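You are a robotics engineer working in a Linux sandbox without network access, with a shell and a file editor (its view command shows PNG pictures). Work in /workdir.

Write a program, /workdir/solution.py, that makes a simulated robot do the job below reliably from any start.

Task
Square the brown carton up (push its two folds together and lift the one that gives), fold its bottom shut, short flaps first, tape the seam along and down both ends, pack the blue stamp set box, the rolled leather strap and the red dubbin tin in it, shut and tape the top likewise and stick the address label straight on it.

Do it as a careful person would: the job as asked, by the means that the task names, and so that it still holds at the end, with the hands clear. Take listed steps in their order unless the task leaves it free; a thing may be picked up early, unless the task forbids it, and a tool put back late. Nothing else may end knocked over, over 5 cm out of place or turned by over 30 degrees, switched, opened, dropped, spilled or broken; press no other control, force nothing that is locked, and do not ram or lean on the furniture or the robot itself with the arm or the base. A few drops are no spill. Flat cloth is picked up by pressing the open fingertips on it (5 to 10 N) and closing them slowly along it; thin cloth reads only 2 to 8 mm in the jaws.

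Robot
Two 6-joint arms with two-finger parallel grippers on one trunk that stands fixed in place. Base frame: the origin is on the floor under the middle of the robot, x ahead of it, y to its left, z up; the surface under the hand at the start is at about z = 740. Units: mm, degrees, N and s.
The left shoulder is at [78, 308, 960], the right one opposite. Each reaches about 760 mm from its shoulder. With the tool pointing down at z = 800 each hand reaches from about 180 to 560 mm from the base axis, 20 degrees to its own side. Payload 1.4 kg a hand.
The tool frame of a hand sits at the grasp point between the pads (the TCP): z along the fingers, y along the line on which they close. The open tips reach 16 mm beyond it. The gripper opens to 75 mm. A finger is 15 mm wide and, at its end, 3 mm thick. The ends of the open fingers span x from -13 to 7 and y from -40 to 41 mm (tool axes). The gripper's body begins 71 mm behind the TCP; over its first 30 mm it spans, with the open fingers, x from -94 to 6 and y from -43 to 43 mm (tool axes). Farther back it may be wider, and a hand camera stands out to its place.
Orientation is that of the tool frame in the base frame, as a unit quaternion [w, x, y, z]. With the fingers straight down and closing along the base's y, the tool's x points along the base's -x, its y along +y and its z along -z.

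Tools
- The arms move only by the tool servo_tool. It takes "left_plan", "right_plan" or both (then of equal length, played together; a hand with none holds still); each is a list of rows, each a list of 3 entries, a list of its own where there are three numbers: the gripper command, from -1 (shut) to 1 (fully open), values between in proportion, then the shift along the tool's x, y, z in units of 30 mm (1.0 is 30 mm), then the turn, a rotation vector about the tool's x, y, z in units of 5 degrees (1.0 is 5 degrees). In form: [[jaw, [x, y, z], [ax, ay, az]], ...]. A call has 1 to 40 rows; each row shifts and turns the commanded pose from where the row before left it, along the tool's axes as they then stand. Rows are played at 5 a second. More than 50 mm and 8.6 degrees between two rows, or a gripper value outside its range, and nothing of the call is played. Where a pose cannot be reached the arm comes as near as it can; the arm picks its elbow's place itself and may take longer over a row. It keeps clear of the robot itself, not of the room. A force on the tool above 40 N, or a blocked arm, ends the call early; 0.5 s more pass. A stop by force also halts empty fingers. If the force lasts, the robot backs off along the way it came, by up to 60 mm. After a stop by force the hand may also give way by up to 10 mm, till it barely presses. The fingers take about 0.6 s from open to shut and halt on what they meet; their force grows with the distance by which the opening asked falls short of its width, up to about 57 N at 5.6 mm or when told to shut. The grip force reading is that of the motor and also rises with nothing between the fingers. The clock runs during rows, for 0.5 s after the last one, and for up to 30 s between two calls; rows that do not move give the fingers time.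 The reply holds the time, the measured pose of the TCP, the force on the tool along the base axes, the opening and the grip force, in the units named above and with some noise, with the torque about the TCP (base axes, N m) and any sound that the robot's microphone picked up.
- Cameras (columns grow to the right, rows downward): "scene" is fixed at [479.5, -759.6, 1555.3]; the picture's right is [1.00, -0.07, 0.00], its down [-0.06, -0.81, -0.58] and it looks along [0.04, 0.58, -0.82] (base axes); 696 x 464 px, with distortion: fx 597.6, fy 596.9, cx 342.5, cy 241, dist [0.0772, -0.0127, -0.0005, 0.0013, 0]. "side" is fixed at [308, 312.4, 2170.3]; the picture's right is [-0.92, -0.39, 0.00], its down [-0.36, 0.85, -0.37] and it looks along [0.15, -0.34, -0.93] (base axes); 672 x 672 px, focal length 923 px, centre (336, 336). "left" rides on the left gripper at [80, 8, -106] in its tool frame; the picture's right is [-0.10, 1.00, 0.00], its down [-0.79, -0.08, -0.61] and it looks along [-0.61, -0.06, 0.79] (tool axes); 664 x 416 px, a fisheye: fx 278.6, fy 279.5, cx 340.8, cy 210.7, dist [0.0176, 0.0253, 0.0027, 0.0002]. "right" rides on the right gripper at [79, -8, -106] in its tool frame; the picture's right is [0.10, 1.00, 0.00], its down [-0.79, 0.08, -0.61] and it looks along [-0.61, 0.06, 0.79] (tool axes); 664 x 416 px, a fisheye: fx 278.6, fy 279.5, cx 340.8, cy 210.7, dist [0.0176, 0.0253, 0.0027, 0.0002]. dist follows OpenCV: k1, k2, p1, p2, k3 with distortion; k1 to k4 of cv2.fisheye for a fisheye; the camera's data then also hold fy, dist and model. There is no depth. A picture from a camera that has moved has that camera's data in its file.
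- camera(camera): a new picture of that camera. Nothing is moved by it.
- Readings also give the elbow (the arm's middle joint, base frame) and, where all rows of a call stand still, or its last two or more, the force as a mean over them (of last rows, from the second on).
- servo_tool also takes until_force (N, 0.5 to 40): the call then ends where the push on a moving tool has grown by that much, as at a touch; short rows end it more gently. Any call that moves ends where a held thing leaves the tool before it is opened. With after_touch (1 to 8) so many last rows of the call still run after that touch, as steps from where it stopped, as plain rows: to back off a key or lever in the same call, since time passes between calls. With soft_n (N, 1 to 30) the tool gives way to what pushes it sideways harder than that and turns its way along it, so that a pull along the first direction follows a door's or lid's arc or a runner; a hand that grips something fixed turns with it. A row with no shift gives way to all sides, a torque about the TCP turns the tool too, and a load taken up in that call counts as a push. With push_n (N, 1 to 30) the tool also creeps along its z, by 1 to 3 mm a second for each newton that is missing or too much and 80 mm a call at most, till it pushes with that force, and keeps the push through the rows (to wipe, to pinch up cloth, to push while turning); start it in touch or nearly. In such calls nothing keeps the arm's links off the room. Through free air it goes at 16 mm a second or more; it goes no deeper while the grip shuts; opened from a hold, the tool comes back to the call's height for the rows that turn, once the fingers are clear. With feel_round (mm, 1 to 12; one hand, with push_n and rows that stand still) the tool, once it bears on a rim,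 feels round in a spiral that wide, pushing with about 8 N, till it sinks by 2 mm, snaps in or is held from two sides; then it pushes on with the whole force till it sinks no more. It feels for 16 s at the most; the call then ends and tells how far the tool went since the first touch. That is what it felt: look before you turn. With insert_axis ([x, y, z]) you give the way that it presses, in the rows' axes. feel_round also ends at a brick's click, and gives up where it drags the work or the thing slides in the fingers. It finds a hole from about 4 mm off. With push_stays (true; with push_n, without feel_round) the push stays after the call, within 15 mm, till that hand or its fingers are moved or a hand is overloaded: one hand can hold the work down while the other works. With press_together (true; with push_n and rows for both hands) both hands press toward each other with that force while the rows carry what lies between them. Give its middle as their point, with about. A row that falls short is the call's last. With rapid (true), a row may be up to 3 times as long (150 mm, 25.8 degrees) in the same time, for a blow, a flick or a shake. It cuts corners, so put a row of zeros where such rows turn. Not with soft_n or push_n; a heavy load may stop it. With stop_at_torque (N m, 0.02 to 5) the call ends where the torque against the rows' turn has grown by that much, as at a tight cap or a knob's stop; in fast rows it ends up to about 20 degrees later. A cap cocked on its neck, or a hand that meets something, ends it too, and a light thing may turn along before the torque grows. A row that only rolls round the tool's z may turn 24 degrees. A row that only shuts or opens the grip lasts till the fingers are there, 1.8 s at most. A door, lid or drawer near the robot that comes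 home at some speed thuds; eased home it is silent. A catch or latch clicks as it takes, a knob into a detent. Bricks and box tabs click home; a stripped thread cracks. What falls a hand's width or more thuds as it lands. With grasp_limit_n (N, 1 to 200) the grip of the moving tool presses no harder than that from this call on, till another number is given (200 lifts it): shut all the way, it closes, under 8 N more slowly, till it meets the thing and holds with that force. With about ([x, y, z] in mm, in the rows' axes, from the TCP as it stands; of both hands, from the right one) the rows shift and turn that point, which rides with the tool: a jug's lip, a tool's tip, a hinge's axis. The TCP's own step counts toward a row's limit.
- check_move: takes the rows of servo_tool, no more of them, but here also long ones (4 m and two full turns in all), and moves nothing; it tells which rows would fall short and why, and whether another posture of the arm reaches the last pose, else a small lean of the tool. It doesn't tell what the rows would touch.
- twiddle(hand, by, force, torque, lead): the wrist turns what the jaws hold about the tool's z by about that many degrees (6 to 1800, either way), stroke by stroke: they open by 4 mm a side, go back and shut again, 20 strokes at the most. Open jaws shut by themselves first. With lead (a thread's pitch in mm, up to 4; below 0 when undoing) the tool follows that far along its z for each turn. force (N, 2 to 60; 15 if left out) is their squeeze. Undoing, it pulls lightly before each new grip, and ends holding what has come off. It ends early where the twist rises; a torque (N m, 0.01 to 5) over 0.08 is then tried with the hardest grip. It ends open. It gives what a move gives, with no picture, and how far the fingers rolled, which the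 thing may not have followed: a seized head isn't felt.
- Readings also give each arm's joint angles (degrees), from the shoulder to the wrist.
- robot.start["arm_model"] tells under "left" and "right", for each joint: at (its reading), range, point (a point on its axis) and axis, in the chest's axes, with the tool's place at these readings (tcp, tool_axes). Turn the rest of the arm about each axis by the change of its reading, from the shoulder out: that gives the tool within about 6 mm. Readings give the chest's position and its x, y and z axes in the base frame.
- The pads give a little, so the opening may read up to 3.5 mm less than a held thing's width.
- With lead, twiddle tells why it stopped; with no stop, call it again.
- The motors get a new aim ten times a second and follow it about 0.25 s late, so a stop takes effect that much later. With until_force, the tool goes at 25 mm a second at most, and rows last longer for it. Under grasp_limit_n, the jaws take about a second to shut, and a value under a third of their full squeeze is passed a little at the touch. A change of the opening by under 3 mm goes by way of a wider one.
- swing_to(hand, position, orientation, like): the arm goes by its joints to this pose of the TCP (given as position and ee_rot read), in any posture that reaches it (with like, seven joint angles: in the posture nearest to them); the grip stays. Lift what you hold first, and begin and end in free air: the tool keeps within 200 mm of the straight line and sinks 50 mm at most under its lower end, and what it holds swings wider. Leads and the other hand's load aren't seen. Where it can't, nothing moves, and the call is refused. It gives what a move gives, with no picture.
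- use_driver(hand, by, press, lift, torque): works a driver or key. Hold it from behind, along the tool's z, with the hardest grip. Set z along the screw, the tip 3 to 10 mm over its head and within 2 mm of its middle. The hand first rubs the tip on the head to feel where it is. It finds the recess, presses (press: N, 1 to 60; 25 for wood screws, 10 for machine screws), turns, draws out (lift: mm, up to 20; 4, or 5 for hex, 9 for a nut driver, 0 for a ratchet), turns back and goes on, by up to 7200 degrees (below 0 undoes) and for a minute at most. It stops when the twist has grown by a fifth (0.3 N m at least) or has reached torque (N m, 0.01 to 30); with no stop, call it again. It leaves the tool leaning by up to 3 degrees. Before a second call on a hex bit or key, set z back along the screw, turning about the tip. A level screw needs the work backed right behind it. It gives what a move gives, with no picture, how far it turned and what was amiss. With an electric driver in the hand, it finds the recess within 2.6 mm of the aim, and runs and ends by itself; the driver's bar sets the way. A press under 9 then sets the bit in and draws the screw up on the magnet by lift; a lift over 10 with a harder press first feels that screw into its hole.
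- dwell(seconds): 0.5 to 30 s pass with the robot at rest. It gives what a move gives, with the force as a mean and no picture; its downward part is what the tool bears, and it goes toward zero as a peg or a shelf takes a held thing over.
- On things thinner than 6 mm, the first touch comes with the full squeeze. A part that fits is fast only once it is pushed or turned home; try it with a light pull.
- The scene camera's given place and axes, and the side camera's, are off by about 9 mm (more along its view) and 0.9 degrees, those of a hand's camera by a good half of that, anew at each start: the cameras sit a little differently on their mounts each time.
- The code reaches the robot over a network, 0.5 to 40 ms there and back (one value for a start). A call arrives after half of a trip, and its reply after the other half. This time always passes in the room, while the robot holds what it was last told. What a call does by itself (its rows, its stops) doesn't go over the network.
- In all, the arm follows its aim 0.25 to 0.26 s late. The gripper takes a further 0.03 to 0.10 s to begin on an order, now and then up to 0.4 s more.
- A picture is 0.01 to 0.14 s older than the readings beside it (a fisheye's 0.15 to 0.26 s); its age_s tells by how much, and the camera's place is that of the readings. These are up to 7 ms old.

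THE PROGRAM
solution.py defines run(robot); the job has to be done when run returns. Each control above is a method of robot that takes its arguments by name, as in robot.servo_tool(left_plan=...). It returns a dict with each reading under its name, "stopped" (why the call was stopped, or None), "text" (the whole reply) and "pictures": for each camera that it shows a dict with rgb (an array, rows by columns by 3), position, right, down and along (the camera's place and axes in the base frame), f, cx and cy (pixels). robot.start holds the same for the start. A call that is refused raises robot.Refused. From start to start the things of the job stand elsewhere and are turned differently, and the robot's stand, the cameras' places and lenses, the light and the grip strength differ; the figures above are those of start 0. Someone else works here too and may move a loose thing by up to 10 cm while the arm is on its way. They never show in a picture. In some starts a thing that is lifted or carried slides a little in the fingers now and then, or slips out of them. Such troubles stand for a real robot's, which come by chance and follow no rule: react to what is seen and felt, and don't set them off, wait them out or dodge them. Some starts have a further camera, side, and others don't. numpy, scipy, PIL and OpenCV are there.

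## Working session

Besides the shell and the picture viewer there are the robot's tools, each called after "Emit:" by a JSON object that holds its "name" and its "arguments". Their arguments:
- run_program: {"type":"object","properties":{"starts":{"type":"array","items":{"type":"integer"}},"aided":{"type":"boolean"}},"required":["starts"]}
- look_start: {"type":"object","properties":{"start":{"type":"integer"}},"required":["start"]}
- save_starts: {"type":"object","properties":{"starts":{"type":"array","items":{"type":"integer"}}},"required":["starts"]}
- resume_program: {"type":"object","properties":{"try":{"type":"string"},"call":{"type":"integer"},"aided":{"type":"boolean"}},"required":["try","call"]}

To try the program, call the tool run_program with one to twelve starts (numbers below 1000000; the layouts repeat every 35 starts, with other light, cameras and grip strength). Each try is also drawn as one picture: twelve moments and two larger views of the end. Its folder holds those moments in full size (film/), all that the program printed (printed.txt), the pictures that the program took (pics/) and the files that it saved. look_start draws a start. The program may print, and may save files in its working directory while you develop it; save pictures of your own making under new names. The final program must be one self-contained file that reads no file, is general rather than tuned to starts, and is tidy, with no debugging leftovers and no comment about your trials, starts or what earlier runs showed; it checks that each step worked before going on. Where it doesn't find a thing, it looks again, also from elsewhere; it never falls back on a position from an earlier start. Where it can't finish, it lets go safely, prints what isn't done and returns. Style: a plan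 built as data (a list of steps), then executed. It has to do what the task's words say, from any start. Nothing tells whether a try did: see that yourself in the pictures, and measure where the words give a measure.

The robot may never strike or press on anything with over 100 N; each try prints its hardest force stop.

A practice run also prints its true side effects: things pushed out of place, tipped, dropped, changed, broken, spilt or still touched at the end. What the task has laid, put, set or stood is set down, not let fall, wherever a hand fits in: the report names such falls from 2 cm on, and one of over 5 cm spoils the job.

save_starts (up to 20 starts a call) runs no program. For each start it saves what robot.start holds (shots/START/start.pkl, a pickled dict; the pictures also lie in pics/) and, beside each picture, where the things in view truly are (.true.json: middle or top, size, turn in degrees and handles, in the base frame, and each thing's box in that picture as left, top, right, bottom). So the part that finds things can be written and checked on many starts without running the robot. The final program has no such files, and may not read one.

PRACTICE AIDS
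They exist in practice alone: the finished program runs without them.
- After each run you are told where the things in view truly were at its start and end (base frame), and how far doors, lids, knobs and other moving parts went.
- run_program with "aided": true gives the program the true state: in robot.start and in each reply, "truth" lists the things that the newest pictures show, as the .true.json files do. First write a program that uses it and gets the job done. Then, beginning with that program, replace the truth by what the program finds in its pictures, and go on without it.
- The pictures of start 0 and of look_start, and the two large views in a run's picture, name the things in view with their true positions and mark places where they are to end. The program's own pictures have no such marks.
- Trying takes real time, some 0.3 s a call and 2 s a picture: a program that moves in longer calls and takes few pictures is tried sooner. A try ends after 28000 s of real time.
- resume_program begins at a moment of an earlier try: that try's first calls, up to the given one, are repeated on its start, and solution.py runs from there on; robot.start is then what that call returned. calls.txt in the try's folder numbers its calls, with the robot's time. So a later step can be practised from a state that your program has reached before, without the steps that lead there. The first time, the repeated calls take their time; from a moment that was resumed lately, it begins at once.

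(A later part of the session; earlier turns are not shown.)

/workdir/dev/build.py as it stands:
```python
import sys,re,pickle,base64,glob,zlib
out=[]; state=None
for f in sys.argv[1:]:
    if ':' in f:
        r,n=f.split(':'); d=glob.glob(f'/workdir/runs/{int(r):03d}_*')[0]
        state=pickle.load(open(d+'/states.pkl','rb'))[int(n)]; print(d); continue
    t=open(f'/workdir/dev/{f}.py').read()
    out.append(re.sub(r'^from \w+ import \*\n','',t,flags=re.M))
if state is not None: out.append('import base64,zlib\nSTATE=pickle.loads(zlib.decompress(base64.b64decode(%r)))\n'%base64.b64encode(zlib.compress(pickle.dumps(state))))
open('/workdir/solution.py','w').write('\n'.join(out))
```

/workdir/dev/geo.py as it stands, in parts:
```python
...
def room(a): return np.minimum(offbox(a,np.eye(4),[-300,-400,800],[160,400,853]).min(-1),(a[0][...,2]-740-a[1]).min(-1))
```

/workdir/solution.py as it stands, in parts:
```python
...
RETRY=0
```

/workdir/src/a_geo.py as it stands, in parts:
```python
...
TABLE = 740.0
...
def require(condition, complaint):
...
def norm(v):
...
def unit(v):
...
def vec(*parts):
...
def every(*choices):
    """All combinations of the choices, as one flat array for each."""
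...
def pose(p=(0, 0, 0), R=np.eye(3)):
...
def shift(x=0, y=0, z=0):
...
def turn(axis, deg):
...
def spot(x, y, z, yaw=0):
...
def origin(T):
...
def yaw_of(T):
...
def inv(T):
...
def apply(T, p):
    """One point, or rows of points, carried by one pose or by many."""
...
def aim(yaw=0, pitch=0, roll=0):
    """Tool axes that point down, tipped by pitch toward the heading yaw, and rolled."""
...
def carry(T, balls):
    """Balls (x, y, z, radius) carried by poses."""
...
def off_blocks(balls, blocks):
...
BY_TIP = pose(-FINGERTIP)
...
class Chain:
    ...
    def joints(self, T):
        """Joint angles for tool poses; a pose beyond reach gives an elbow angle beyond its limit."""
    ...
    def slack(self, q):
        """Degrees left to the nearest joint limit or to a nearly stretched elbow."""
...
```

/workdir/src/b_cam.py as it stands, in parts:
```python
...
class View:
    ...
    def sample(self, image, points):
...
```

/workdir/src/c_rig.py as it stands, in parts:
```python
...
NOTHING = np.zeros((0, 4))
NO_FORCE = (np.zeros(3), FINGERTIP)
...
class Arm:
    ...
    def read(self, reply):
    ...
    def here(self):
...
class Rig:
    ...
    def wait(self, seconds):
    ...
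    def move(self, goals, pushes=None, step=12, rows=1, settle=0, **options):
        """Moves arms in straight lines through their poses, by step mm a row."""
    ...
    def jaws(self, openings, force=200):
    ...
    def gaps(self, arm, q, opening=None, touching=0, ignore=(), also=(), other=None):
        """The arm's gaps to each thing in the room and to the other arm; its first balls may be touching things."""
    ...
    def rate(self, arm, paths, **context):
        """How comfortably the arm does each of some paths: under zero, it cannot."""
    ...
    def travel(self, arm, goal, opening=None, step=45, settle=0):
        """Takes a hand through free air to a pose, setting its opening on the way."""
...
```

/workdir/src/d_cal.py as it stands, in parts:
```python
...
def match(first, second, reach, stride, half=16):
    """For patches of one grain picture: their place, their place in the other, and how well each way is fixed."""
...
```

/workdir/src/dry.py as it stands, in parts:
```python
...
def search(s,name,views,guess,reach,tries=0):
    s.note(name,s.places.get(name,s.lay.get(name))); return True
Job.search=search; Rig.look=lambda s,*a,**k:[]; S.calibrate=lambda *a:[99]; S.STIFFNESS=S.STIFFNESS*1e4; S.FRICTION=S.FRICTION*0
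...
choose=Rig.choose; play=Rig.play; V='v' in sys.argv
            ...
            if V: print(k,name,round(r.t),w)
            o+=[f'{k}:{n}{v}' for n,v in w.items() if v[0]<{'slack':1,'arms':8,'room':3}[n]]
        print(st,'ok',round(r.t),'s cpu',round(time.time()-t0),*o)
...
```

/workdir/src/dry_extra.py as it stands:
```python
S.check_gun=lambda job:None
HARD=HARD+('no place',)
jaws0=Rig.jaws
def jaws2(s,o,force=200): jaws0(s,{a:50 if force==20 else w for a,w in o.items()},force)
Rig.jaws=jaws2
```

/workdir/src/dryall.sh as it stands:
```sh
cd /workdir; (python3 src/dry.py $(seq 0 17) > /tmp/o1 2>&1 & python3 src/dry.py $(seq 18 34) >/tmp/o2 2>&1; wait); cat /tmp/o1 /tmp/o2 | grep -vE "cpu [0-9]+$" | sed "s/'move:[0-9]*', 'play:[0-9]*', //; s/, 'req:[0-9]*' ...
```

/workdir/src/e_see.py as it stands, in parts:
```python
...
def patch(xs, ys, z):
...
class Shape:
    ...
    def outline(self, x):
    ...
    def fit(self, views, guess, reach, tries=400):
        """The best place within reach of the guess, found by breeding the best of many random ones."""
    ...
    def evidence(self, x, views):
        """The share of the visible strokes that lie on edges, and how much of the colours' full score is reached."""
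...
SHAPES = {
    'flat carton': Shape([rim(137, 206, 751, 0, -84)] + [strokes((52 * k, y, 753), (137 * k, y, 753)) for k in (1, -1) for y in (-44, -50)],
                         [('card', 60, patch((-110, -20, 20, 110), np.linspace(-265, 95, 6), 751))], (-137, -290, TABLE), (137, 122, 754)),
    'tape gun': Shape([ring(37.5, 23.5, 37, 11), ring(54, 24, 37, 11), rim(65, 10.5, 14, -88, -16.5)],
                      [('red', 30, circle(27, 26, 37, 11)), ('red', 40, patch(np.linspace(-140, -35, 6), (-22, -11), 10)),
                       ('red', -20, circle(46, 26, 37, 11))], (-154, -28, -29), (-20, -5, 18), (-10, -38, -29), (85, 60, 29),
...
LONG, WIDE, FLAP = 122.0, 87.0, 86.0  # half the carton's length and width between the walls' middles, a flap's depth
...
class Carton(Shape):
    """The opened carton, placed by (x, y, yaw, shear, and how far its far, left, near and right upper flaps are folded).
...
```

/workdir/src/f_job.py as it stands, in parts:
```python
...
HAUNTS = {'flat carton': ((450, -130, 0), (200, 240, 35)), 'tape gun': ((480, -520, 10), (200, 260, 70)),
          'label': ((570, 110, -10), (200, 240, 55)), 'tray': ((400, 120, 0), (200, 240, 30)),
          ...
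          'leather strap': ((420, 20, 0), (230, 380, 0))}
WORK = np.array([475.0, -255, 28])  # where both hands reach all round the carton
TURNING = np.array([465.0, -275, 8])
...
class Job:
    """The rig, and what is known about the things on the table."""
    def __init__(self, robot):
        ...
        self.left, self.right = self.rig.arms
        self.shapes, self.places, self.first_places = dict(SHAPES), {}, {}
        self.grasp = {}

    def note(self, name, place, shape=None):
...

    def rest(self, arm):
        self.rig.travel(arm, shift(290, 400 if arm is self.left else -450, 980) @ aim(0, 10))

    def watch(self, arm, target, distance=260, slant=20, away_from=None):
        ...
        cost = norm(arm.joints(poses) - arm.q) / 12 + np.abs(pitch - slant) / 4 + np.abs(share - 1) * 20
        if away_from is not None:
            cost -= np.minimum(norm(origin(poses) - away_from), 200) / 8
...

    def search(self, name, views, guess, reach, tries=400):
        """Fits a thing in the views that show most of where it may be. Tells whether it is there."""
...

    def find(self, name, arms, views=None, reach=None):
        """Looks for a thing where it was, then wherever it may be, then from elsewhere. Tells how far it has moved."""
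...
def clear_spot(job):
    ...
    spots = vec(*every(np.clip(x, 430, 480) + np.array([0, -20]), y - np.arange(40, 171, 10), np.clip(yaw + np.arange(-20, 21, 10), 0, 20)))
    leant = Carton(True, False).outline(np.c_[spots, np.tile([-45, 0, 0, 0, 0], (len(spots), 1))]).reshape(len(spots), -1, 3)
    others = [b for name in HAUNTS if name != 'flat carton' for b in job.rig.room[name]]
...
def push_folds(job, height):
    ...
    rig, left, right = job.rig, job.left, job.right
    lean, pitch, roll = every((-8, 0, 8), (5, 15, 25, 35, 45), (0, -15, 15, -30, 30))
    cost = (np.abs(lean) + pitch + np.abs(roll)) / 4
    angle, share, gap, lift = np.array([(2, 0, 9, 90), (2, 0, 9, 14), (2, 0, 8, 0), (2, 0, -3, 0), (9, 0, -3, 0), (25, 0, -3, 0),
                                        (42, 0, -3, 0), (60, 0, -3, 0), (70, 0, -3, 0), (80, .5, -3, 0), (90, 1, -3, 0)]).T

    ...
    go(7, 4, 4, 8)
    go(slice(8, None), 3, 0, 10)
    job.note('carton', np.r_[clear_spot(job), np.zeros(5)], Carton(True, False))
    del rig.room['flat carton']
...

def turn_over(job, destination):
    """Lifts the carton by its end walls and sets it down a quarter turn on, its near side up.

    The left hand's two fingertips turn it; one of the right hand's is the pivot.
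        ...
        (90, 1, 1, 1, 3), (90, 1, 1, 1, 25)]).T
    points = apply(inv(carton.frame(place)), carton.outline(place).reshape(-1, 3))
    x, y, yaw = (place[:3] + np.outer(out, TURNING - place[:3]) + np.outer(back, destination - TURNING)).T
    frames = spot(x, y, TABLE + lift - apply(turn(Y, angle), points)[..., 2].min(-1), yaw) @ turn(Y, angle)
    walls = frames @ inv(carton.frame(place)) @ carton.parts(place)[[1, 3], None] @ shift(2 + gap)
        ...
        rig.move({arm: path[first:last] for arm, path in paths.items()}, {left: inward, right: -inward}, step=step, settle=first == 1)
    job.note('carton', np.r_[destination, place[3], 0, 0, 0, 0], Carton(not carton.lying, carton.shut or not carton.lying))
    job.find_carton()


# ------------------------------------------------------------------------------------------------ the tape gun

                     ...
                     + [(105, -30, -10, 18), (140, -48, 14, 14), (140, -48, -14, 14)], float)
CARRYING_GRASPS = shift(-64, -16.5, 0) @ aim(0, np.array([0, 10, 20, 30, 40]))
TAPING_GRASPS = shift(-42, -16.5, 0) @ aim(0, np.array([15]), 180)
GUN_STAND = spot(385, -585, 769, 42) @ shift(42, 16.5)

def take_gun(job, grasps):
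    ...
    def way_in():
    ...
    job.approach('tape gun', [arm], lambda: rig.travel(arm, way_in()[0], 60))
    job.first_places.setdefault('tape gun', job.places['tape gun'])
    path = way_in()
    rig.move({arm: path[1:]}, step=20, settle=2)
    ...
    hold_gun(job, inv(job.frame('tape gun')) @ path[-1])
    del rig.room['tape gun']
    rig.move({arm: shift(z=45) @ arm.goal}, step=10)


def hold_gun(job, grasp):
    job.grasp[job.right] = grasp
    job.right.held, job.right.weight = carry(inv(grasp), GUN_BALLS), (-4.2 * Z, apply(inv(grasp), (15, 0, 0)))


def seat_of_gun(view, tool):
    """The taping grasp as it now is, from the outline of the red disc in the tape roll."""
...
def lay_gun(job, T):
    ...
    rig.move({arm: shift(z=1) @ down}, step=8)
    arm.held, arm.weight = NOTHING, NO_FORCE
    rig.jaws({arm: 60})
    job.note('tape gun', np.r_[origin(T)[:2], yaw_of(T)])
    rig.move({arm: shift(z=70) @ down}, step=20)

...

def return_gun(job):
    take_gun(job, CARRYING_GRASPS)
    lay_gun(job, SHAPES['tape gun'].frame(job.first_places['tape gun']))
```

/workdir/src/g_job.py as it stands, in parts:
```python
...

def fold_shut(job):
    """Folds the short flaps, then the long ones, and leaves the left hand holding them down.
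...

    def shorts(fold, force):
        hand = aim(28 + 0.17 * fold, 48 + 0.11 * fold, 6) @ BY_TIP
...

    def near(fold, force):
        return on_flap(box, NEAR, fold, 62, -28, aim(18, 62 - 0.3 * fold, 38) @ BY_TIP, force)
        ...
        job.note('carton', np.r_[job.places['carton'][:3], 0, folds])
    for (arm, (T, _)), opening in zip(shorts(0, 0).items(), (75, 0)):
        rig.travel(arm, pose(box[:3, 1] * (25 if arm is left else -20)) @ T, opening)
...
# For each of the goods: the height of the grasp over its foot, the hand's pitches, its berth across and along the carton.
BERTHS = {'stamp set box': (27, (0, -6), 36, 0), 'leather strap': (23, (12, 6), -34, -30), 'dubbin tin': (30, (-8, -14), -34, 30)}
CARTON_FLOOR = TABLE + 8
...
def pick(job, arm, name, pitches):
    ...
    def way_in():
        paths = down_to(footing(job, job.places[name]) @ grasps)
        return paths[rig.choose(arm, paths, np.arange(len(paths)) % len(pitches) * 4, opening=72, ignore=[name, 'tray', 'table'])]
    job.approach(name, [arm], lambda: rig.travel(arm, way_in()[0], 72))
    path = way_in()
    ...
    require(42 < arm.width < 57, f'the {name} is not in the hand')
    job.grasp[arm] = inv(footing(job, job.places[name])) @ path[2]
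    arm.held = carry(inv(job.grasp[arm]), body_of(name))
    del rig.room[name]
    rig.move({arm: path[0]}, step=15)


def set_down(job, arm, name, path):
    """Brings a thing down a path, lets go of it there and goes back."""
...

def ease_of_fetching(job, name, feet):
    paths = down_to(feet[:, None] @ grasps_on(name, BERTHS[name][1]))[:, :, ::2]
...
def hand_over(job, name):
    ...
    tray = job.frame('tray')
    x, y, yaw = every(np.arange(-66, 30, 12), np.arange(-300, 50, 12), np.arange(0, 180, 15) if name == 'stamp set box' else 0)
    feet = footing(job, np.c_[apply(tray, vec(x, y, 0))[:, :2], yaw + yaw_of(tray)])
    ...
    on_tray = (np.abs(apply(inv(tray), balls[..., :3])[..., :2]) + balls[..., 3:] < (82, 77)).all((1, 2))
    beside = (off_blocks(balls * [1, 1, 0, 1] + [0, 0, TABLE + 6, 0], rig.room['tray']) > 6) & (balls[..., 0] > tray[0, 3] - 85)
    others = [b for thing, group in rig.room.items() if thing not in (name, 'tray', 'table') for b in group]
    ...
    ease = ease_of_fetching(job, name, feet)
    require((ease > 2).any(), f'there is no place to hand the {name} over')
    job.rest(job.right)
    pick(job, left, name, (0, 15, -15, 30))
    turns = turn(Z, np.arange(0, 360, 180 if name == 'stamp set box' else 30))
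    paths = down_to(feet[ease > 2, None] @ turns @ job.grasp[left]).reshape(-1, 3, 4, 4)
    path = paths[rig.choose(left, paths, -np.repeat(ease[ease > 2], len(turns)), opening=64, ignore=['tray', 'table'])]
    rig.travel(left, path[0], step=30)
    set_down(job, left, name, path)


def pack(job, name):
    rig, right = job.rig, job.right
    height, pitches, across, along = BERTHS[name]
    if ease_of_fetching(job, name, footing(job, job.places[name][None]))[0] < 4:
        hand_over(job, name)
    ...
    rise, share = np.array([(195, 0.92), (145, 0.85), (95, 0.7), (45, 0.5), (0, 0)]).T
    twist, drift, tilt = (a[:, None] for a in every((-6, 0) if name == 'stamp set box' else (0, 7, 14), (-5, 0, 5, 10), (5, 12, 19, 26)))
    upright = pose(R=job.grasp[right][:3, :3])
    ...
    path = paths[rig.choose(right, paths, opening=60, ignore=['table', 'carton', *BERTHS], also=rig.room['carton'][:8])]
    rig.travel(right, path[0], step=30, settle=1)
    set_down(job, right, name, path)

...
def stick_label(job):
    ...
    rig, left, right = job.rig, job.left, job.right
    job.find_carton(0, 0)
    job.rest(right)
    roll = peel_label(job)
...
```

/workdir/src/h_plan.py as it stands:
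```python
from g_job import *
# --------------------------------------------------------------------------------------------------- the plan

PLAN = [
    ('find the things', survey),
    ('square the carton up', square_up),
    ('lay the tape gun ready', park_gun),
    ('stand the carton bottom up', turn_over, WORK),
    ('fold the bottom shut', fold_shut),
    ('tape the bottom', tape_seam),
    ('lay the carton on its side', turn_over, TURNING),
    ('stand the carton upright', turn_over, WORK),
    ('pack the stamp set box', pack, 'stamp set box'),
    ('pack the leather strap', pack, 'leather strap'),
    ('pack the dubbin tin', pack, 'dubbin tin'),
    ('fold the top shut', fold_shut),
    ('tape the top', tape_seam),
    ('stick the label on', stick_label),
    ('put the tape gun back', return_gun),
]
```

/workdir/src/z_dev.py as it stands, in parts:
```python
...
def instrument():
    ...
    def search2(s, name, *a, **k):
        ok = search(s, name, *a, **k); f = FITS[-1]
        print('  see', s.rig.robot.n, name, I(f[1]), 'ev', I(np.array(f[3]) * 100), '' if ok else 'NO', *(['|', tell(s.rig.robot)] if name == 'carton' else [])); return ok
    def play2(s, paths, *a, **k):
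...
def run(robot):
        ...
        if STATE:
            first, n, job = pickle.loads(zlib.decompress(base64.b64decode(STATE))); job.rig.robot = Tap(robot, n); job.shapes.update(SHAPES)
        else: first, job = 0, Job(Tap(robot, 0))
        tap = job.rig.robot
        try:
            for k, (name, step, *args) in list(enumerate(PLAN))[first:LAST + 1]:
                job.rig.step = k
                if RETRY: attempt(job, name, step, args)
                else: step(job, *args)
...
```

```bash
cd /workdir && python3 - <<'E'
t=open('src/f_job.py').read()
def rep(a,b):
    global t
    assert a in t,a
    t=t.replace(a,b)
def cut(a,b,new):
    global t
    i=t.index(a); j=t.index(b,i) if b else len(t); t=t[:i]+new+t[j:]
rep('''        self.shapes, self.places, self.first_places = dict(SHAPES), {}, {}
        self.grasp = {}
''','''        self.shapes, self.places = dict(SHAPES), {}
        self.guises = {name: [shape] for name, shape in SHAPES.items()}  # the ways in which each thing may be lying
        self.holding, self.grasp = {}, {}
        self.gun_home = None
''')
rep('''    def rest(self, arm):''','''    def hold(self, arm, name, grasp, body):
        self.holding[arm], self.grasp[arm], arm.held = name, grasp, carry(inv(grasp), body)
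        self.rig.room.pop(name, None)

    def let_go(self, arm):
        """Notes that what a hand held now lies under it."""
        name, T = self.holding.pop(arm), arm.here @ inv(self.grasp[arm])
        arm.held, arm.weight = NOTHING, NO_FORCE
        self.note(name, np.r_[origin(T)[:2], yaw_of(T)])

    def behind_carton(self, point, eyes):
        line = point + unit(eyes - point)[..., None, :] * np.arange(20, 320, 12)[:, None]
        return off_blocks(vec(*np.moveaxis(line, -1, 0), 6), self.rig.room.get('carton', [])).min(-1) < 0

    def rest(self, arm):''')
rep("        if away_from is not None:","        cost += 30 * self.behind_carton(target, origin(poses @ inv(SIGHT)))\n        if away_from is not None:")
cut("    def search(self","    def find(self",'''    def match(self, shape, views, guess, reach, tries):
        """Fits a shape in the views that show most of where it may be. Gives how sure the fit is, and the place."""
        def best(points):
            return sorted(views, key=lambda v: -np.multiply(*v.sample(v.open, points[None])).mean())[:6]
        if tries > 400:
            area = patch(*(guess[:2] + np.outer(np.linspace(-1, 1, 5), reach[:2])).T, TABLE + 30)
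            guess, reach = shape.fit(best(area), guess, reach, tries), np.minimum(reach, 15)
        corners = shape.outline(guess)[:, 0]
        views = [v for v in best(corners) if isinstance(shape, Carton) or not self.behind_carton(corners.mean(0), origin(v.T))]
        if not views:
            return 0, guess
        place = shape.fit(views, guess, reach)
        edges, colour = shape.evidence(place, views)
        return min(edges, colour if shape.marks else 1), place

    def search(self, name, views, guess, reach, tries=400):
        """Tells whether a thing is within reach of a guessed place, and notes where."""
        matches = {shape: self.match(shape, views, np.array(guess, float), np.array(reach, float), tries) for shape in self.guises[name]}
        shape = max(matches, key=lambda shape: matches[shape][0])
        sureness, place = matches[shape]
        if sureness > 0.42:
            self.note(name, place, shape)
        return sureness > 0.42

''')
# squaring
rep("every((-8, 0, 8), (5, 15","every((-16, -8, 0, 8), (5, 15")
rep("(80, .5, -3, 0), (90, 1, -3, 0)]).T","(80, .5, -3, 0), (90, 1, -3, 0),\n                                        (110, 1, -3, 0), (135, 1, -3, 0)]).T")
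rep("go(slice(8, None), 3, 0, 10)","go(slice(8, 11), 3, 0, 10)")
rep("    job.note('carton', np.r_[clear_spot(job), np.zeros(5)], Carton(True, False))","    job.note('carton', np.r_[clear_spot(job), np.zeros(5)], OPENED)\n    job.guises['carton'] = [OPENED]")
rep("leant = Carton(True, False)","leant = OPENED")
rep('''def turn_over(job, destination):
    """Lifts the carton by its end walls and sets it down a quarter turn on, its near side up.
''','''def put_carton(job, shape, destination):
    """Sees to it that the carton lies this way up at about this place."""
    place = job.find_carton()
    if job.shapes['carton'] is not shape or norm((place[:3] - destination) * [1, 1, 3]) > 30:
        job.guises['carton'] = list({job.shapes['carton'], shape})
        carry_carton(job, shape, destination)
        place = job.find_carton()
    require(job.shapes['carton'] is shape, 'the carton has not turned over')
    job.guises['carton'] = [shape]
    require(norm((place[:3] - destination) * [1, 1, 3]) <= 30, 'the carton is not in its place')


def carry_carton(job, shape, destination):
    """Lifts the carton by its end walls and sets it down, if need be a quarter turn on, with its near side up.
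''')
rep('''    points = apply(inv(carton.frame(place)), carton.outline(place).reshape(-1, 3))
    x, y, yaw = (place[:3] + np.outer(out, TURNING - place[:3]) + np.outer(back, destination - TURNING)).T
''','''    angle, midway = (0 * angle, (place[:3] + destination) / 2) if shape is carton else (angle, TURNING)
    points = apply(inv(carton.frame(place)), carton.outline(place).reshape(-1, 3))
    x, y, yaw = (place[:3] + np.outer(out, midway - place[:3]) + np.outer(back, destination - midway)).T
''')
cut("    job.note('carton', np.r_[destination, place[3], 0, 0, 0, 0]","\n\n# ----","    job.note('carton', np.r_[destination, place[3:]], shape)\n")
rep("CARRYING_GRASPS = shift(-64, -16.5, 0) @ aim(0, np.array([0, 10, 20, 30, 40]))","CARRYING_GRASPS = shift(np.array([-64] * 6 + [-85]), -16.5, 0) @ aim(0, np.array([0, 10, 20, 30, 40, 50, 50]))")
rep("    job.first_places.setdefault('tape gun', job.places['tape gun'])\n","")
rep("    del rig.room['tape gun']\n","    job.gun_home = job.gun_home or (job.frame('tape gun'), job.grasp[arm])\n")
cut("def hold_gun","def seat_of_gun",'''def hold_gun(job, grasp):
    job.hold(job.right, 'tape gun', grasp, GUN_BALLS)
    job.right.weight = -4.2 * Z, apply(inv(grasp), (15, 0, 0))


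''')
rep('''    arm.held, arm.weight = NOTHING, NO_FORCE
    rig.jaws({arm: 60})
    job.note('tape gun', np.r_[origin(T)[:2], yaw_of(T)])
''','''    job.let_go(arm)
    rig.jaws({arm: 60})
''')
cut("def return_gun",None,'''def return_gun(job):
    home, grasp = job.gun_home
    if off_blocks(carry(home, GUN_BALLS), job.rig.room['carton']).min() < 35:
        put_carton(job, UPRIGHT, np.array([WORK[0], home[1, 3] + 275, 15]))
    take_gun(job, grasp[None])
    lay_gun(job, home)
''')
open('src/f_job.py','w').write(t)

t=open('src/e_see.py').read()
t+='''

OPENED, BOTTOM_UP, ON_ITS_SIDE, UPRIGHT = Carton(True, False), Carton(False, False), Carton(True, True), Carton(False, True)
'''
open('src/e_see.py','w').write(t)

t=open('src/g_job.py').read()
rep("    job.find_carton()\n    box = job.frame('carton')\n\n    def fork","    put_carton(job, job.shapes['carton'], WORK)\n    box = job.frame('carton')\n\n    def fork")
rep("    job.find_carton(0, 0)\n","    put_carton(job, UPRIGHT, WORK)\n")
cut("    def shorts(fold, force)","    def near",'''    def tip(fold, force, yaw, pitch):
        return on_flap(box, RIGHT, fold, 54, 30, aim(yaw + 0.17 * fold, pitch + 0.11 * fold, 6) @ BY_TIP, force)

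    def shorts(fold, force):
        return {left: fork(fold, force), right: tip(fold, force, *slant)}

''')
rep("    for (arm, (T, _)), opening in zip(shorts","""    slants = vec(*every((28, 22, 16), (48, 54, 60)))
    ways = np.stack([tip(fold, fold > 0, *slants.T)[0] for fold in (0, 30, 60, 94)], 1)
    slant = slants[rig.choose(right, ways, norm(slants - slants[0]) / 3, ignore=['carton'], also=rig.room['carton'][4:7:2], opening=0, other=NOTHING)]
    for (arm, (T, _)), opening in zip(shorts""")
rep("(27, (0, -6), 36, 0)","(27, (0, -8, 8), 36, 0)")
cut("    job.grasp[arm] = inv(footing","    rig.move({arm: path[0]}, step=15)","    job.hold(arm, name, inv(footing(job, job.places[name])) @ path[2], body_of(name))\n")
cut("def set_down","def ease_of",'''def set_down(job, arm, path):
    """Brings what a hand holds down a path, lets go of it there and goes back up."""
    rig = job.rig
    rig.travel(arm, path[0], step=30, settle=1)
    try:
        rig.move({arm: path[1:-1]}, step=15, settle=1)
        rig.move({arm: path[-1]}, step=8)
        require(arm.width > 40 and has_arrived(arm, 9), f'the {job.holding[arm]} has not come down in its place')
        job.let_go(arm)
        rig.jaws({arm: arm.width + 11})
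    finally:
        rig.move({arm: path[(path[:, 2, 3] > arm.here[2, 3] + 10)[1:].sum()::-1]}, step=18)


''')
rep("    rig.travel(left, path[0], step=30)\n    set_down(job, left, name, path)","    set_down(job, left, path)")
rep("    rig.travel(right, path[0], step=30, settle=1)\n    set_down(job, right, name, path)","    set_down(job, right, path)")
rep("tray[0, 3] - 85","tray[0, 3] - 92")
rep("np.arange(-66, 30, 12), np.arange(-300, 50, 12)","np.arange(-76, 30, 12), np.arange(-300, 50, 10)")
rep("opening=72","opening=70"); rep("way_in()[0], 72","way_in()[0], 70")
rep("    if ease_of_fetching(job, name, footing(job, job.places[name][None]))[0] < 4:","    if (np.abs(origin(inv(job.frame('carton')) @ job.frame(name))[:2]) < (WIDE, LONG)).all():\n        return\n    if ease_of_fetching(job, name, footing(job, job.places[name][None]))[0] < 4:")
rep("twist, drift, tilt = (a[:, None] for a in every((-6, 0) if name == 'stamp set box' else (0, 7, 14), (-5, 0, 5, 10), (5, 12, 19, 26)))",
    "twists, alongs = ((-6, 0), (0, -14, 14)) if name == 'stamp set box' else ((0, 7, 14), along)\n    twist, along, drift, tilt = (a[:, None] for a in every(twists, alongs, (-5, 0, 5, 10), (12, 19, 26, 5)))")
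open('src/g_job.py','w').write(t)

open('src/h_plan.py','w').write('''from g_job import *
# --------------------------------------------------------------------------------------------------- the plan


def clear_hands(job):
    for arm in job.rig.arms:
        job.rest(arm)


PLAN = [
    ('find the things', survey),
    ('square the carton up', square_up),
    ('lay the tape gun ready', park_gun),
    ('stand the carton bottom up', put_carton, BOTTOM_UP, WORK),
    ('fold the bottom shut', fold_shut),
    ('tape the bottom', tape_seam),
    ('lay the carton on its side', put_carton, ON_ITS_SIDE, TURNING),
    ('stand the carton upright', put_carton, UPRIGHT, WORK),
    ('pack the stamp set box', pack, 'stamp set box'),
    ('pack the leather strap', pack, 'leather strap'),
    ('pack the dubbin tin', pack, 'dubbin tin'),
    ('fold the top shut', fold_shut),
    ('tape the top', tape_seam),
    ('stick the label on', stick_label),
    ('put the tape gun back', return_gun),
    ('take the hands clear', clear_hands),
]


def withdraw(rig, arm):
    """Takes the load off a hand and draws it back or up, whichever way is freest."""
    arm.goal, arm.trim = arm.here, np.zeros(6)
    ways = unit(np.array([Z, Z - arm.goal[:3, 2], -arm.goal[:3, 2]]))
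    paths = pose(ways[:, None] * np.arange(0, 81, 20)[:, None]) @ arm.goal
    reached = np.minimum.accumulate(arm.chain.slack(arm.joints(paths)) > -1, 1)
    best = np.argmax(np.where(reached, np.minimum(rig.gaps(arm, arm.joints(paths)).min(-1), 30), 0).sum(1))
    rig.move({arm: paths[best, :max(reached[best].sum(), 1)]}, {arm: NO_FORCE})


def recover(job, arm):
    """Frees a hand after a mishap: it lays down what it still holds, and looks for what it has lost."""
    job.rig.wait(1)
    name = job.holding.get(arm)
    if name and arm.width < 10:
        job.let_go(arm)
    withdraw(job.rig, arm)
    if arm not in job.holding:
        arm.held = NOTHING
        if name:
            job.watch(arm, np.r_[job.places[name][:2], TABLE + 40], 300, 10)
            job.find(name, [arm], reach=np.minimum(HAUNTS[name][1], 40))
    elif name == 'tape gun':
        lay_gun(job, GUN_STAND)
    else:
        set_down(job, arm, down_to(footing(job, job.places[name]) @ job.grasp[arm]))


def succeeds(job, what, action, *arguments):
    try:
        action(job, *arguments)
    except (Failed, job.rig.robot.Refused) as trouble:
        print(f'Could not {what}: {trouble}.')
        return False
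    return True


def carry_out(job, what, step, *arguments):
    """Tries a step a few times. While the tape is tried again, the left hand goes on holding the flaps down."""
    for _ in range(5):
        if succeeds(job, what, step, *arguments):
            return True
        for arm in [job.right] if step is tape_seam else job.rig.arms[::-1]:
            succeeds(job, f'free the {arm.name} hand', recover, arm)
    return False


def run(robot):
    job = Job(robot)
    for number, step in enumerate(PLAN):
        if not carry_out(job, *step):
            succeeds(job, 'free the left hand', recover, job.left)
            succeeds(job, *PLAN[-1])
            print('Not done:', '; '.join(what for what, *_ in PLAN[number:-1]))
            return
    print('The carton is packed, taped and labelled.')
''')
t=open('src/z_dev.py').read()
rep("                if RETRY: attempt(job, name, step, args)","                if RETRY: require(carry_out(job, name, step, *args), 'gave up')")
rep("job.shapes.update(SHAPES)","""job.shapes.update(SHAPES)
            for k, v in dict(guises={}, holding={}, gun_home=None).items(): job.__dict__.setdefault(k, v)
            job.guises.update(Job(Tap(types.SimpleNamespace(start=START0, Refused=0), 0)).guises if 0 else {n: [s] for n, s in SHAPES.items()})
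            if 'carton' in job.shapes:
                c = job.shapes['carton']; job.guises['carton'] = [s for s in (OPENED, BOTTOM_UP, ON_ITS_SIDE, UPRIGHT) if (s.lying, s.shut) == (c.lying, c.shut)]; job.shapes['carton'] = job.guises['carton'][0]""")
rep("ok = search(s, name, *a, **k); f = FITS[-1]","n0 = len(FITS); ok = search(s, name, *a, **k)\n        if len(FITS) == n0: print('  see', name, 'hidden'); return ok\n        f = max(FITS[n0:], key=lambda f: f[3][0])")
rep("'ev', I(np.array(f[3]) * 100)","'ev', *[I(np.array(f[3][:1 + bool(f[0].marks)]) * 100) for f in FITS[n0:]]")
open('src/z_dev.py','w').write(t)
t=open('src/dry.py').read()
rep("s.note(name,s.places.get(name,s.lay.get(name)))","s.note(name,s.places.get(name,s.lay.get(name)))")
E
python3 src/build.py; sh src/dryall.sh 50
```

```text
    best 80 -17 slack 19,29,37,44,52 gap 98,48,-1,-9,-17 also 
0 FAIL 8 Failed(the right hand has no room to work) [pack:1419, choose:453]
    best 80 -17 slack 19,29,36,44,52 gap 98,48,-1,-9,-17 also 
1 FAIL 8 Failed(the right hand has no room to work) [pack:1419, choose:453]
2 FAIL 1 Failed(the right hand cannot reach) [square_up:1009, push_folds:1056, lean_over:1073]
    best 80 -16 slack 23,33,41,48,50 gap 98,48,-1,-8,-16 also 
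3 FAIL 8 Failed(the right hand has no room to work) [pack:1419, choose:453]
    best 80 -17 slack 19,29,36,44,52 gap 98,48,-1,-9,-17 also 
4 FAIL 8 Failed(the right hand has no room to work) [pack:1419, choose:453]
    best 80 -17 slack 19,29,37,44,52 gap 98,48,-1,-9,-17 also 
5 FAIL 8 Failed(the right hand has no room to work) [pack:1419, choose:453]
    best 80 -17 slack 19,29,36,44,52 gap 98,48,-1,-9,-17 also 
6 FAIL 8 Failed(the right hand has no room to work) [pack:1419, choose:453]
    best 80 -17 slack 19,29,36,44,52 gap 98,48,-1,-9,-17 also 
7 FAIL 8 Failed(the right hand has no room to work) [pack:1419, choose:453]
    best 80 -17 slack 19,29,36,44,52 gap 98,48,-1,-9,-17 also 
8 FAIL 8 Failed(the right hand has no room to work) [pack:1419, choose:453]
    best 80 -17 slack 19,29,36,44,52 gap 98,48,-1,-9,-17 also 
9 FAIL 8 Failed(the right hand has no room to work) [pack:1419, choose:453]
    best 80 -17 slack 19,29,36,44,52 gap 98,48,-1,-9,-17 also 
10 FAIL 8 Failed(the right hand has no room to work) [pack:1419, choose:453]
    best 80 -17 slack 19,29,37,44,52 gap 98,48,-1,-9,-17 also 
11 FAIL 8 Failed(the right hand has no room to work) [pack:1419, choose:453]
    best 80 -17 slack 19,29,37,44,52 gap 98,48,-1,-9,-17 also 
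12 FAIL 8 Failed(the right hand has no room to work) [pack:1419, choose:453]
    best 80 -17 slack 19,29,36,44,52 gap 98,48,-1,-9,-17 also 
13 FAIL 8 Failed(the right hand has no room to work) [pack:1419, choose:453]
    best 80 -17 slack 19,29,37,44,52 gap 98,48,-1,-9,-17 also 
14 FAIL 8 Failed(the right hand has no room to work) [pack:1419, choose:453] 1:slack(-1, r, 1073)
    best 80 -17 slack 19,29,37,44,52 gap 98,48,-1,-9,-17 also 
15 FAIL 8 Failed(the right hand has no room to work) [pack:1419, choose:453]
16 FAIL 8 Failed(there is no place to hand the stamp set box over) [pack:1408, hand_over:1393]
    best 80 -17 slack 19,29,37,44,52 gap 98,48,-1,-9,-17 also 
17 FAIL 8 Failed(the right hand has no room to work) [pack:1419, choose:453]
    best 80 -17 slack 19,29,37,44,52 gap 98,48,-1,-9,-17 also 
18 FAIL 8 Failed(the right hand has no room to work) [pack:1419, choose:453]
19 FAIL 8 Failed(there is no place to hand the stamp set box over) [pack:1408, hand_over:1393]
20 FAIL 1 Failed(the right hand cannot reach) [square_up:1009, push_folds:1056, lean_over:1073]
21 FAIL 8 Failed(there is no place to hand the stamp set box over) [pack:1408, hand_over:1393]
    best 80 -17 slack 19,29,37,44,52 gap 98,48,-1,-9,-17 also 
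22 FAIL 8 Failed(the right hand has no room to work) [pack:1419, choose:453]
    best 80 -17 slack 19,29,36,44,52 gap 98,48,-1,-9,-17 also 
23 FAIL 8 Failed(the right hand has no room to work) [pack:1419, choose:453]
    best 80 -17 slack 19,29,36,44,52 gap 98,48,-1,-9,-17 also 
24 FAIL 8 Failed(the right hand has no room to work) [pack:1419, choose:453]
    best 80 -17 slack 19,29,37,44,52 gap 98,48,-1,-9,-17 also 
25 FAIL 8 Failed(the right hand has no room to work) [pack:1419, choose:453]
    best 80 -17 slack 19,29,37,44,52 gap 98,48,-1,-9,-17 also 
26 FAIL 8 Failed(the right hand has no room to work) [pack:1419, choose:453]
    best 80 -17 slack 19,29,36,44,52 gap 98,48,-1,-9,-17 also 
0
```

```bash
cd /workdir && cat > src/ed.py <<'E'
class F:
    def __init__(s,n): s.p=f'/workdir/src/{n}.py'
    def __enter__(s): s.t=open(s.p).read(); return s
    def __exit__(s,e,*a):
        if not e: open(s.p,'w').write(s.t)
    def rep(s,a,b):
        assert a in s.t,a
        s.t=s.t.replace(a,b)
    def cut(s,a,b,new):
        i=s.t.index(a); j=s.t.index(b,i) if b else len(s.t); s.t=s.t[:i]+new+s.t[j:]
E
cd src; python3 - <<'E'
from ed import F
with F('h_plan') as f:
    f.cut("def withdraw","def recover","")
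    f.rep("withdraw(job.rig, arm)","job.rig.withdraw(arm)")
with F('c_rig') as f:
    f.rep("    def look(self",'''    def withdraw(self, arm):
        """Takes the load off a hand and draws it back or up, whichever way is freest."""
        arm.goal, arm.trim = arm.here, np.zeros(6)
        ways = unit(np.array([Z, Z - arm.goal[:3, 2], -arm.goal[:3, 2]]))
        paths = pose(ways[:, None] * np.arange(0, 81, 10)[:, None]) @ arm.goal
        q = arm.joints(paths)
        reached = np.minimum.accumulate(arm.chain.slack(q) > min(arm.chain.slack(arm.q) - 0.5, 4), 1)
        best = np.argmax(np.where(reached, np.minimum(self.gaps(arm, q).min(-1), 30), 0).sum(1))
        self.move({arm: paths[best, max(reached[best].sum() - 1, 0)]}, {arm: NO_FORCE})

    def look(self''')
with F('f_job') as f:
    f.rep("np.r_[destination, place[3:]], shape)","np.r_[destination, place[3], place[4:] * (shape is carton)], shape)")
    f.rep("pose(45 * Z - 25 * along) @ path[0]}","pose(origin(path[0]) + 35 * Z - 25 * along) @ aim(0, 30)}")
with F('dry') as f:
    f.rep("if 1: print('    best'","if V: print('    best'")
with F('g_job') as f:
    f.rep("    require((ease > 2).any()","    print(len(feet), [(I(origin(T)[:2]), round(yaw_of(T)), round(e)) for T, e in zip(feet[np.argsort(-ease)[:4]], -np.sort(-ease))]) #DBG\n    require((ease > 2).any()")
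E
cd ..; python3 src/build.py; python3 src/dry.py 16 19 21 29 2 20 | cut -c1-200
```

```text
41 [('440,-50', 89, 0), ('476,-51', 89, 0), ('464,-51', 89, -1), ('427,-80', 134, -2)]
16 FAIL 8 Failed('there is no place to hand the stamp set box over') ['pack:1419', 'hand_over:1404', 'req:30']
53 [('420,-70', 112, 1), ('419,-60', 97, 0), ('431,-58', 97, -1), ('467,-54', 97, -1)]
19 FAIL 8 Failed('there is no place to hand the stamp set box over') ['pack:1419', 'hand_over:1404', 'req:30']
16 [('429,-63', 87, -10), ('428,-73', 102, -10), ('428,-83', 117, -11), ('441,-63', 87, -12)]
21 FAIL 8 Failed('there is no place to hand the stamp set box over') ['pack:1419', 'hand_over:1404', 'req:30']
66 [('415,-70', 118, 7), ('403,-79', 148, 7), ('415,-60', 103, 5), ('415,-80', 133, 4)]
53 [('379,-68', -2, 22), ('380,-58', -2, 22), ('379,-78', -2, 18), ('391,-69', -2, 18)]
29 FAIL 9 Failed('the right hand has no room to work') ['pack:1430', 'choose:453', 'req:30']
861 [('334,-23', 76, 25), ('310,-63', 16, 25), ('310,-63', 31, 25), ('334,-33', 136, 25)]
2 ok 604 s cpu 12
153 [('381,-75', 135, 20), ('381,-75', 120, 18), ('393,-75', 135, 17), ('393,-65', 120, 17)]
59 [('357,-75', 0, 25), ('357,-55', 0, 25), ('369,-75', 0, 25), ('357,-65', 0, 24)]
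20 ok 631 s cpu 11
```

```bash
cd /workdir/src; sed -i '/#DBG/d' g_job.py; python3 - <<'E'
from ed import F
with F('g_job') as f:
    f.rep('''def hand_over(job, name):
    """The left hand stands a thing where the right one can take it: on the tray, or on the table beside the tray."""
    rig, left = job.rig, job.left
    tray = job.frame('tray')
''','''def free_places(job, name):
    """Where a thing could stand, on the tray or on the table beside it, and how easily the right hand takes it from there."""
    rig, tray = job.rig, job.frame('tray')
''')
    f.rep('''    ease = ease_of_fetching(job, name, feet)
''','''    return feet, ease_of_fetching(job, name, feet)


def hand_over(job, name):
    """The left hand stands a thing where the right one can take it."""
    rig, left = job.rig, job.left
    feet, ease = free_places(job, name)
    if not (ease > 9).any():
        put_carton(job, UPRIGHT, ASIDE)
        feet, ease = free_places(job, name)
''')
    f.rep("((0, 7, 14), along)","((0, 7, 14), along * np.array([1, 0.8]))")
    f.rep("(23, (12, 6)","(23, (12, 18)")
with F('f_job') as f:
    f.rep("SIGHT =","ASIDE = np.array([480.0, -297, 30])\nSIGHT =")
E
cd ..; python3 src/build.py; sh src/dryall.sh 10
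```

```text
16 FAIL 13 Failed(the left hand has no room to work) [stick_label:1473, peel_label:1458, way_in:1456, choose:453]
21 FAIL 13 Failed(the left hand has no room to work) [stick_label:1473, peel_label:1458, way_in:1456, choose:453]
32 ok 584 s cpu 9 11:room(-2, l, 1225)
33
```

```bash
cd /workdir; python3 src/dry.py 16 21 v | grep best; sed -n 1225p solution.py | cut -c1-80
```

```text
    best 3 -108 slack -3,1,3,-3,-4,-1 gap -3,27,43,38,47,97 carton 
    best 0 -121 slack 20,13,3,-12,-12,-12 gap 5,26,31,47,59,97 carton 
    job.rig.move({arm: T for arm, (T, _) in touches.items()}, {arm: push for arm
```

```bash
cd /workdir/src; python3 - <<'E'
from ed import F
with F('g_job') as f:
    f.cut("def peel_label","def stick_label",'''def peel_label(job):
    """Pinches the end that overhangs the feeder, and lifts it over the rest so that the label peels. Gives the pinch."""
    rig, left = job.rig, job.left
    skew, pitch, roll = (a[:, None] for a in every((0, 15, -15, 30, -30), (60, 70, 50), (90, -90)))
    pinches = turn(Z, roll) @ turn(Y, skew) @ BY_TIP
    back, peeled, steeper = np.array([(55, 0, 0), (27, 0, 0), (0, 0, 0), (0, 25, 8), (0, 60, 10), (0, 135, 5)]).T
    job.approach('label', [left], lambda: job.watch(left, origin(job.frame('label')) + 815 * Z, 200, 25))
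    paths = job.frame('label') @ shift(-39 - back + 0.4 * peeled, 0, 815 + 0.8 * peeled) @ aim(0, pitch - steeper) @ pinches
    best = rig.choose(left, paths, np.arange(len(paths)), opening=40, ignore=['label'])
    rig.travel(left, paths[best, 0], 40)
    for T in paths[best, 1:3]:
        rig.move({left: T}, settle=2)
    rig.jaws({left: 0})
    rig.move({left: paths[best, 3:]}, step=5)
    left.held = carry(inv(pinches[best, 0]), vec(*every(5, (-22, 22), (20, 50, 80), 18)))
    return pinches[best, 0]


''')
    f.rep("roll = peel_label","pinch = peel_label")
    f.rep("aim(0, 62, roll) @ BY_TIP","aim(0, 62) @ pinch")
with F('e_see') as f:
    f.rep("(86, 60, 815)),","(86, 60, 815), (-57, -38, 811), (-36, 38, 815)),")
with F('dry') as f:
    f.rep("'room':3","'room':12")
E
cd ..; python3 src/build.py; sh src/dryall.sh 14
```

```text
0 ok 609 s cpu 11 7:room(11, l, 1126)
2 ok 603 s cpu 12 7:room(8, l, 501) 11:room(7, l, 1277)
9 ok 608 s cpu 14 7:room(11, l, 1126)
10 ok 688 s cpu 18 1:room(11, l, 1054)
11 ok 608 s cpu 12 7:room(9, l, 1126) 11:room(7, l, 1225)
12 ok 629 s cpu 14 1:room(6, r, 1049)
14 ok 601 s cpu 12 7:room(8, l, 1126)
16 ok 679 s cpu 12 7:room(8, l, 1126) 8:room(3, r, 1126) 11:room(4, r, 1126)
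17 ok 584 s cpu 11 7:room(9, l, 1126) 11:room(1, l, 1225)
18 ok 603 s cpu 12 11:room(5, l, 1269)
19 ok 661 s cpu 13 1:room(9, l, 1054) 7:room(8, l, 1126) 8:room(3, r, 1126) 11:room(4, r, 1126)
21 FAIL 8 Failed(the left hand has no room to work) [pack:1427, hand_over:1417, choose:453] 7:room(8, l, 1126)
22 ok 607 s cpu 11 7:room(9, l, 1126)
28 ok 584 s cpu 12 1:room(9, r, 1049) 7:room(9, l, 1126) 11:room(2, l, 1269)
34
```

```bash
cd /workdir/src; python3 - <<'E'
from ed import F
with F('g_job') as f:
    f.cut("    if not (ease > 9).any()","    set_down(job, left, path)",'''    require((ease > 2).any(), f'there is no place to hand the {name} over')
    feet, ease = feet[ease > 2], ease[ease > 2]
    job.rest(job.right)
    context = dict(opening=64, ignore=[name, 'tray', 'table'])
    onward = {pitch: rig.rate(left, down_to(feet[::len(feet) // 40 + 1, None] @ grasps_on(name, pitch)), **context).max()
              for pitch in (0, 15, -15, 30)}
    pick(job, left, name, [pitch for pitch in onward if onward[pitch] > max(onward.values()) - 8])
    turns = turn(Z, np.arange(0, 360, 180 if name == 'stamp set box' else 30))
    paths = down_to(feet[:, None] @ turns @ job.grasp[left]).reshape(-1, 3, 4, 4)
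    path = paths[rig.choose(left, paths, -np.repeat(ease, len(turns)), **context)]
''')
    f.rep("def fold_shut(job):","def fold_shut(job, place):")
    f.rep("job.shapes['carton'], WORK)","job.shapes['carton'], place)")
    f.rep("put_carton(job, UPRIGHT, WORK)","put_carton(job, UPRIGHT, PACKING)")
with F('f_job') as f:
    f.rep("ASIDE = np.array([480.0, -297, 30])","PACKING = np.array([475.0, -275, 30])")
    f.rep("WORK = np.array([475.0, -255, 28])","WORK = np.array([475.0, -240, 27])")
    f.rep("spot(385, -585, 769, 42)","spot(385, -605, 769, 42)")
with F('h_plan') as f:
    f.rep("UPRIGHT, WORK","UPRIGHT, PACKING"); f.rep("bottom shut', fold_shut","bottom shut', fold_shut, WORK"); f.rep("top shut', fold_shut","top shut', fold_shut, PACKING")
with F('dry') as f:
    f.rep("'room':12","'room':8"); f.rep("'slack':1,","'slack':3,")
E
cd ..; python3 src/build.py; sh src/dryall.sh 14;  python3 src/dry.py 1 v | grep -E "^(4|5|11|12|13) " | cut -c1-120
```

```text
2 ok 617 s cpu 12 0:slack(2, r, 991)
5 ok 663 s cpu 16 7:room(2, r, 1126)
8 ok 642 s cpu 13 7:room(2, r, 1126)
12 ok 650 s cpu 13 1:room(6, r, 1049)
19 ok 610 s cpu 9 8:slack(2, l, 501)
23 ok 682 s cpu 14 7:room(2, r, 1126)
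27 ok 627 s cpu 13 7:room(2, r, 1126)
30 ok 576 s cpu 8 7:room(2, r, 1126)
35
4 fold the bottom shut 169 {'slack': (14, 'r', 501), 'arms': (29, 'l', 1284)}
5 tape the bottom 242 {'slack': (18, 'l', 1324), 'arms': (20, 'r', 501), 'room': (26, 'r', 1148)}
11 fold the top shut 476 {'slack': (15, 'r', 501), 'arms': (29, 'l', 1284), 'room': (19, 'r', 1225)}
12 tape the top 546 {'slack': (19, 'r', 1225), 'arms': (17, 'r', 501), 'room': (26, 'r', 1148)}
13 stick the label on 615 {'slack': (17, 'r', 1490), 'arms': (58, 'l', 1486), 'room': (60, 'l', 501)}
```

```bash
cd /workdir; python3 src/dry.py 5 v | grep -B2 "^7 " | cut -c1-100; python3 src/build.py retry=1
```

```text
    choose carry_carton left 29 of 144 ease 21
    choose carry_carton right 10 of 21 ease 2
7 stand the carton upright 303 {'slack': (16, 'l', 1126), 'room': (2, 'r', 1126)}
```

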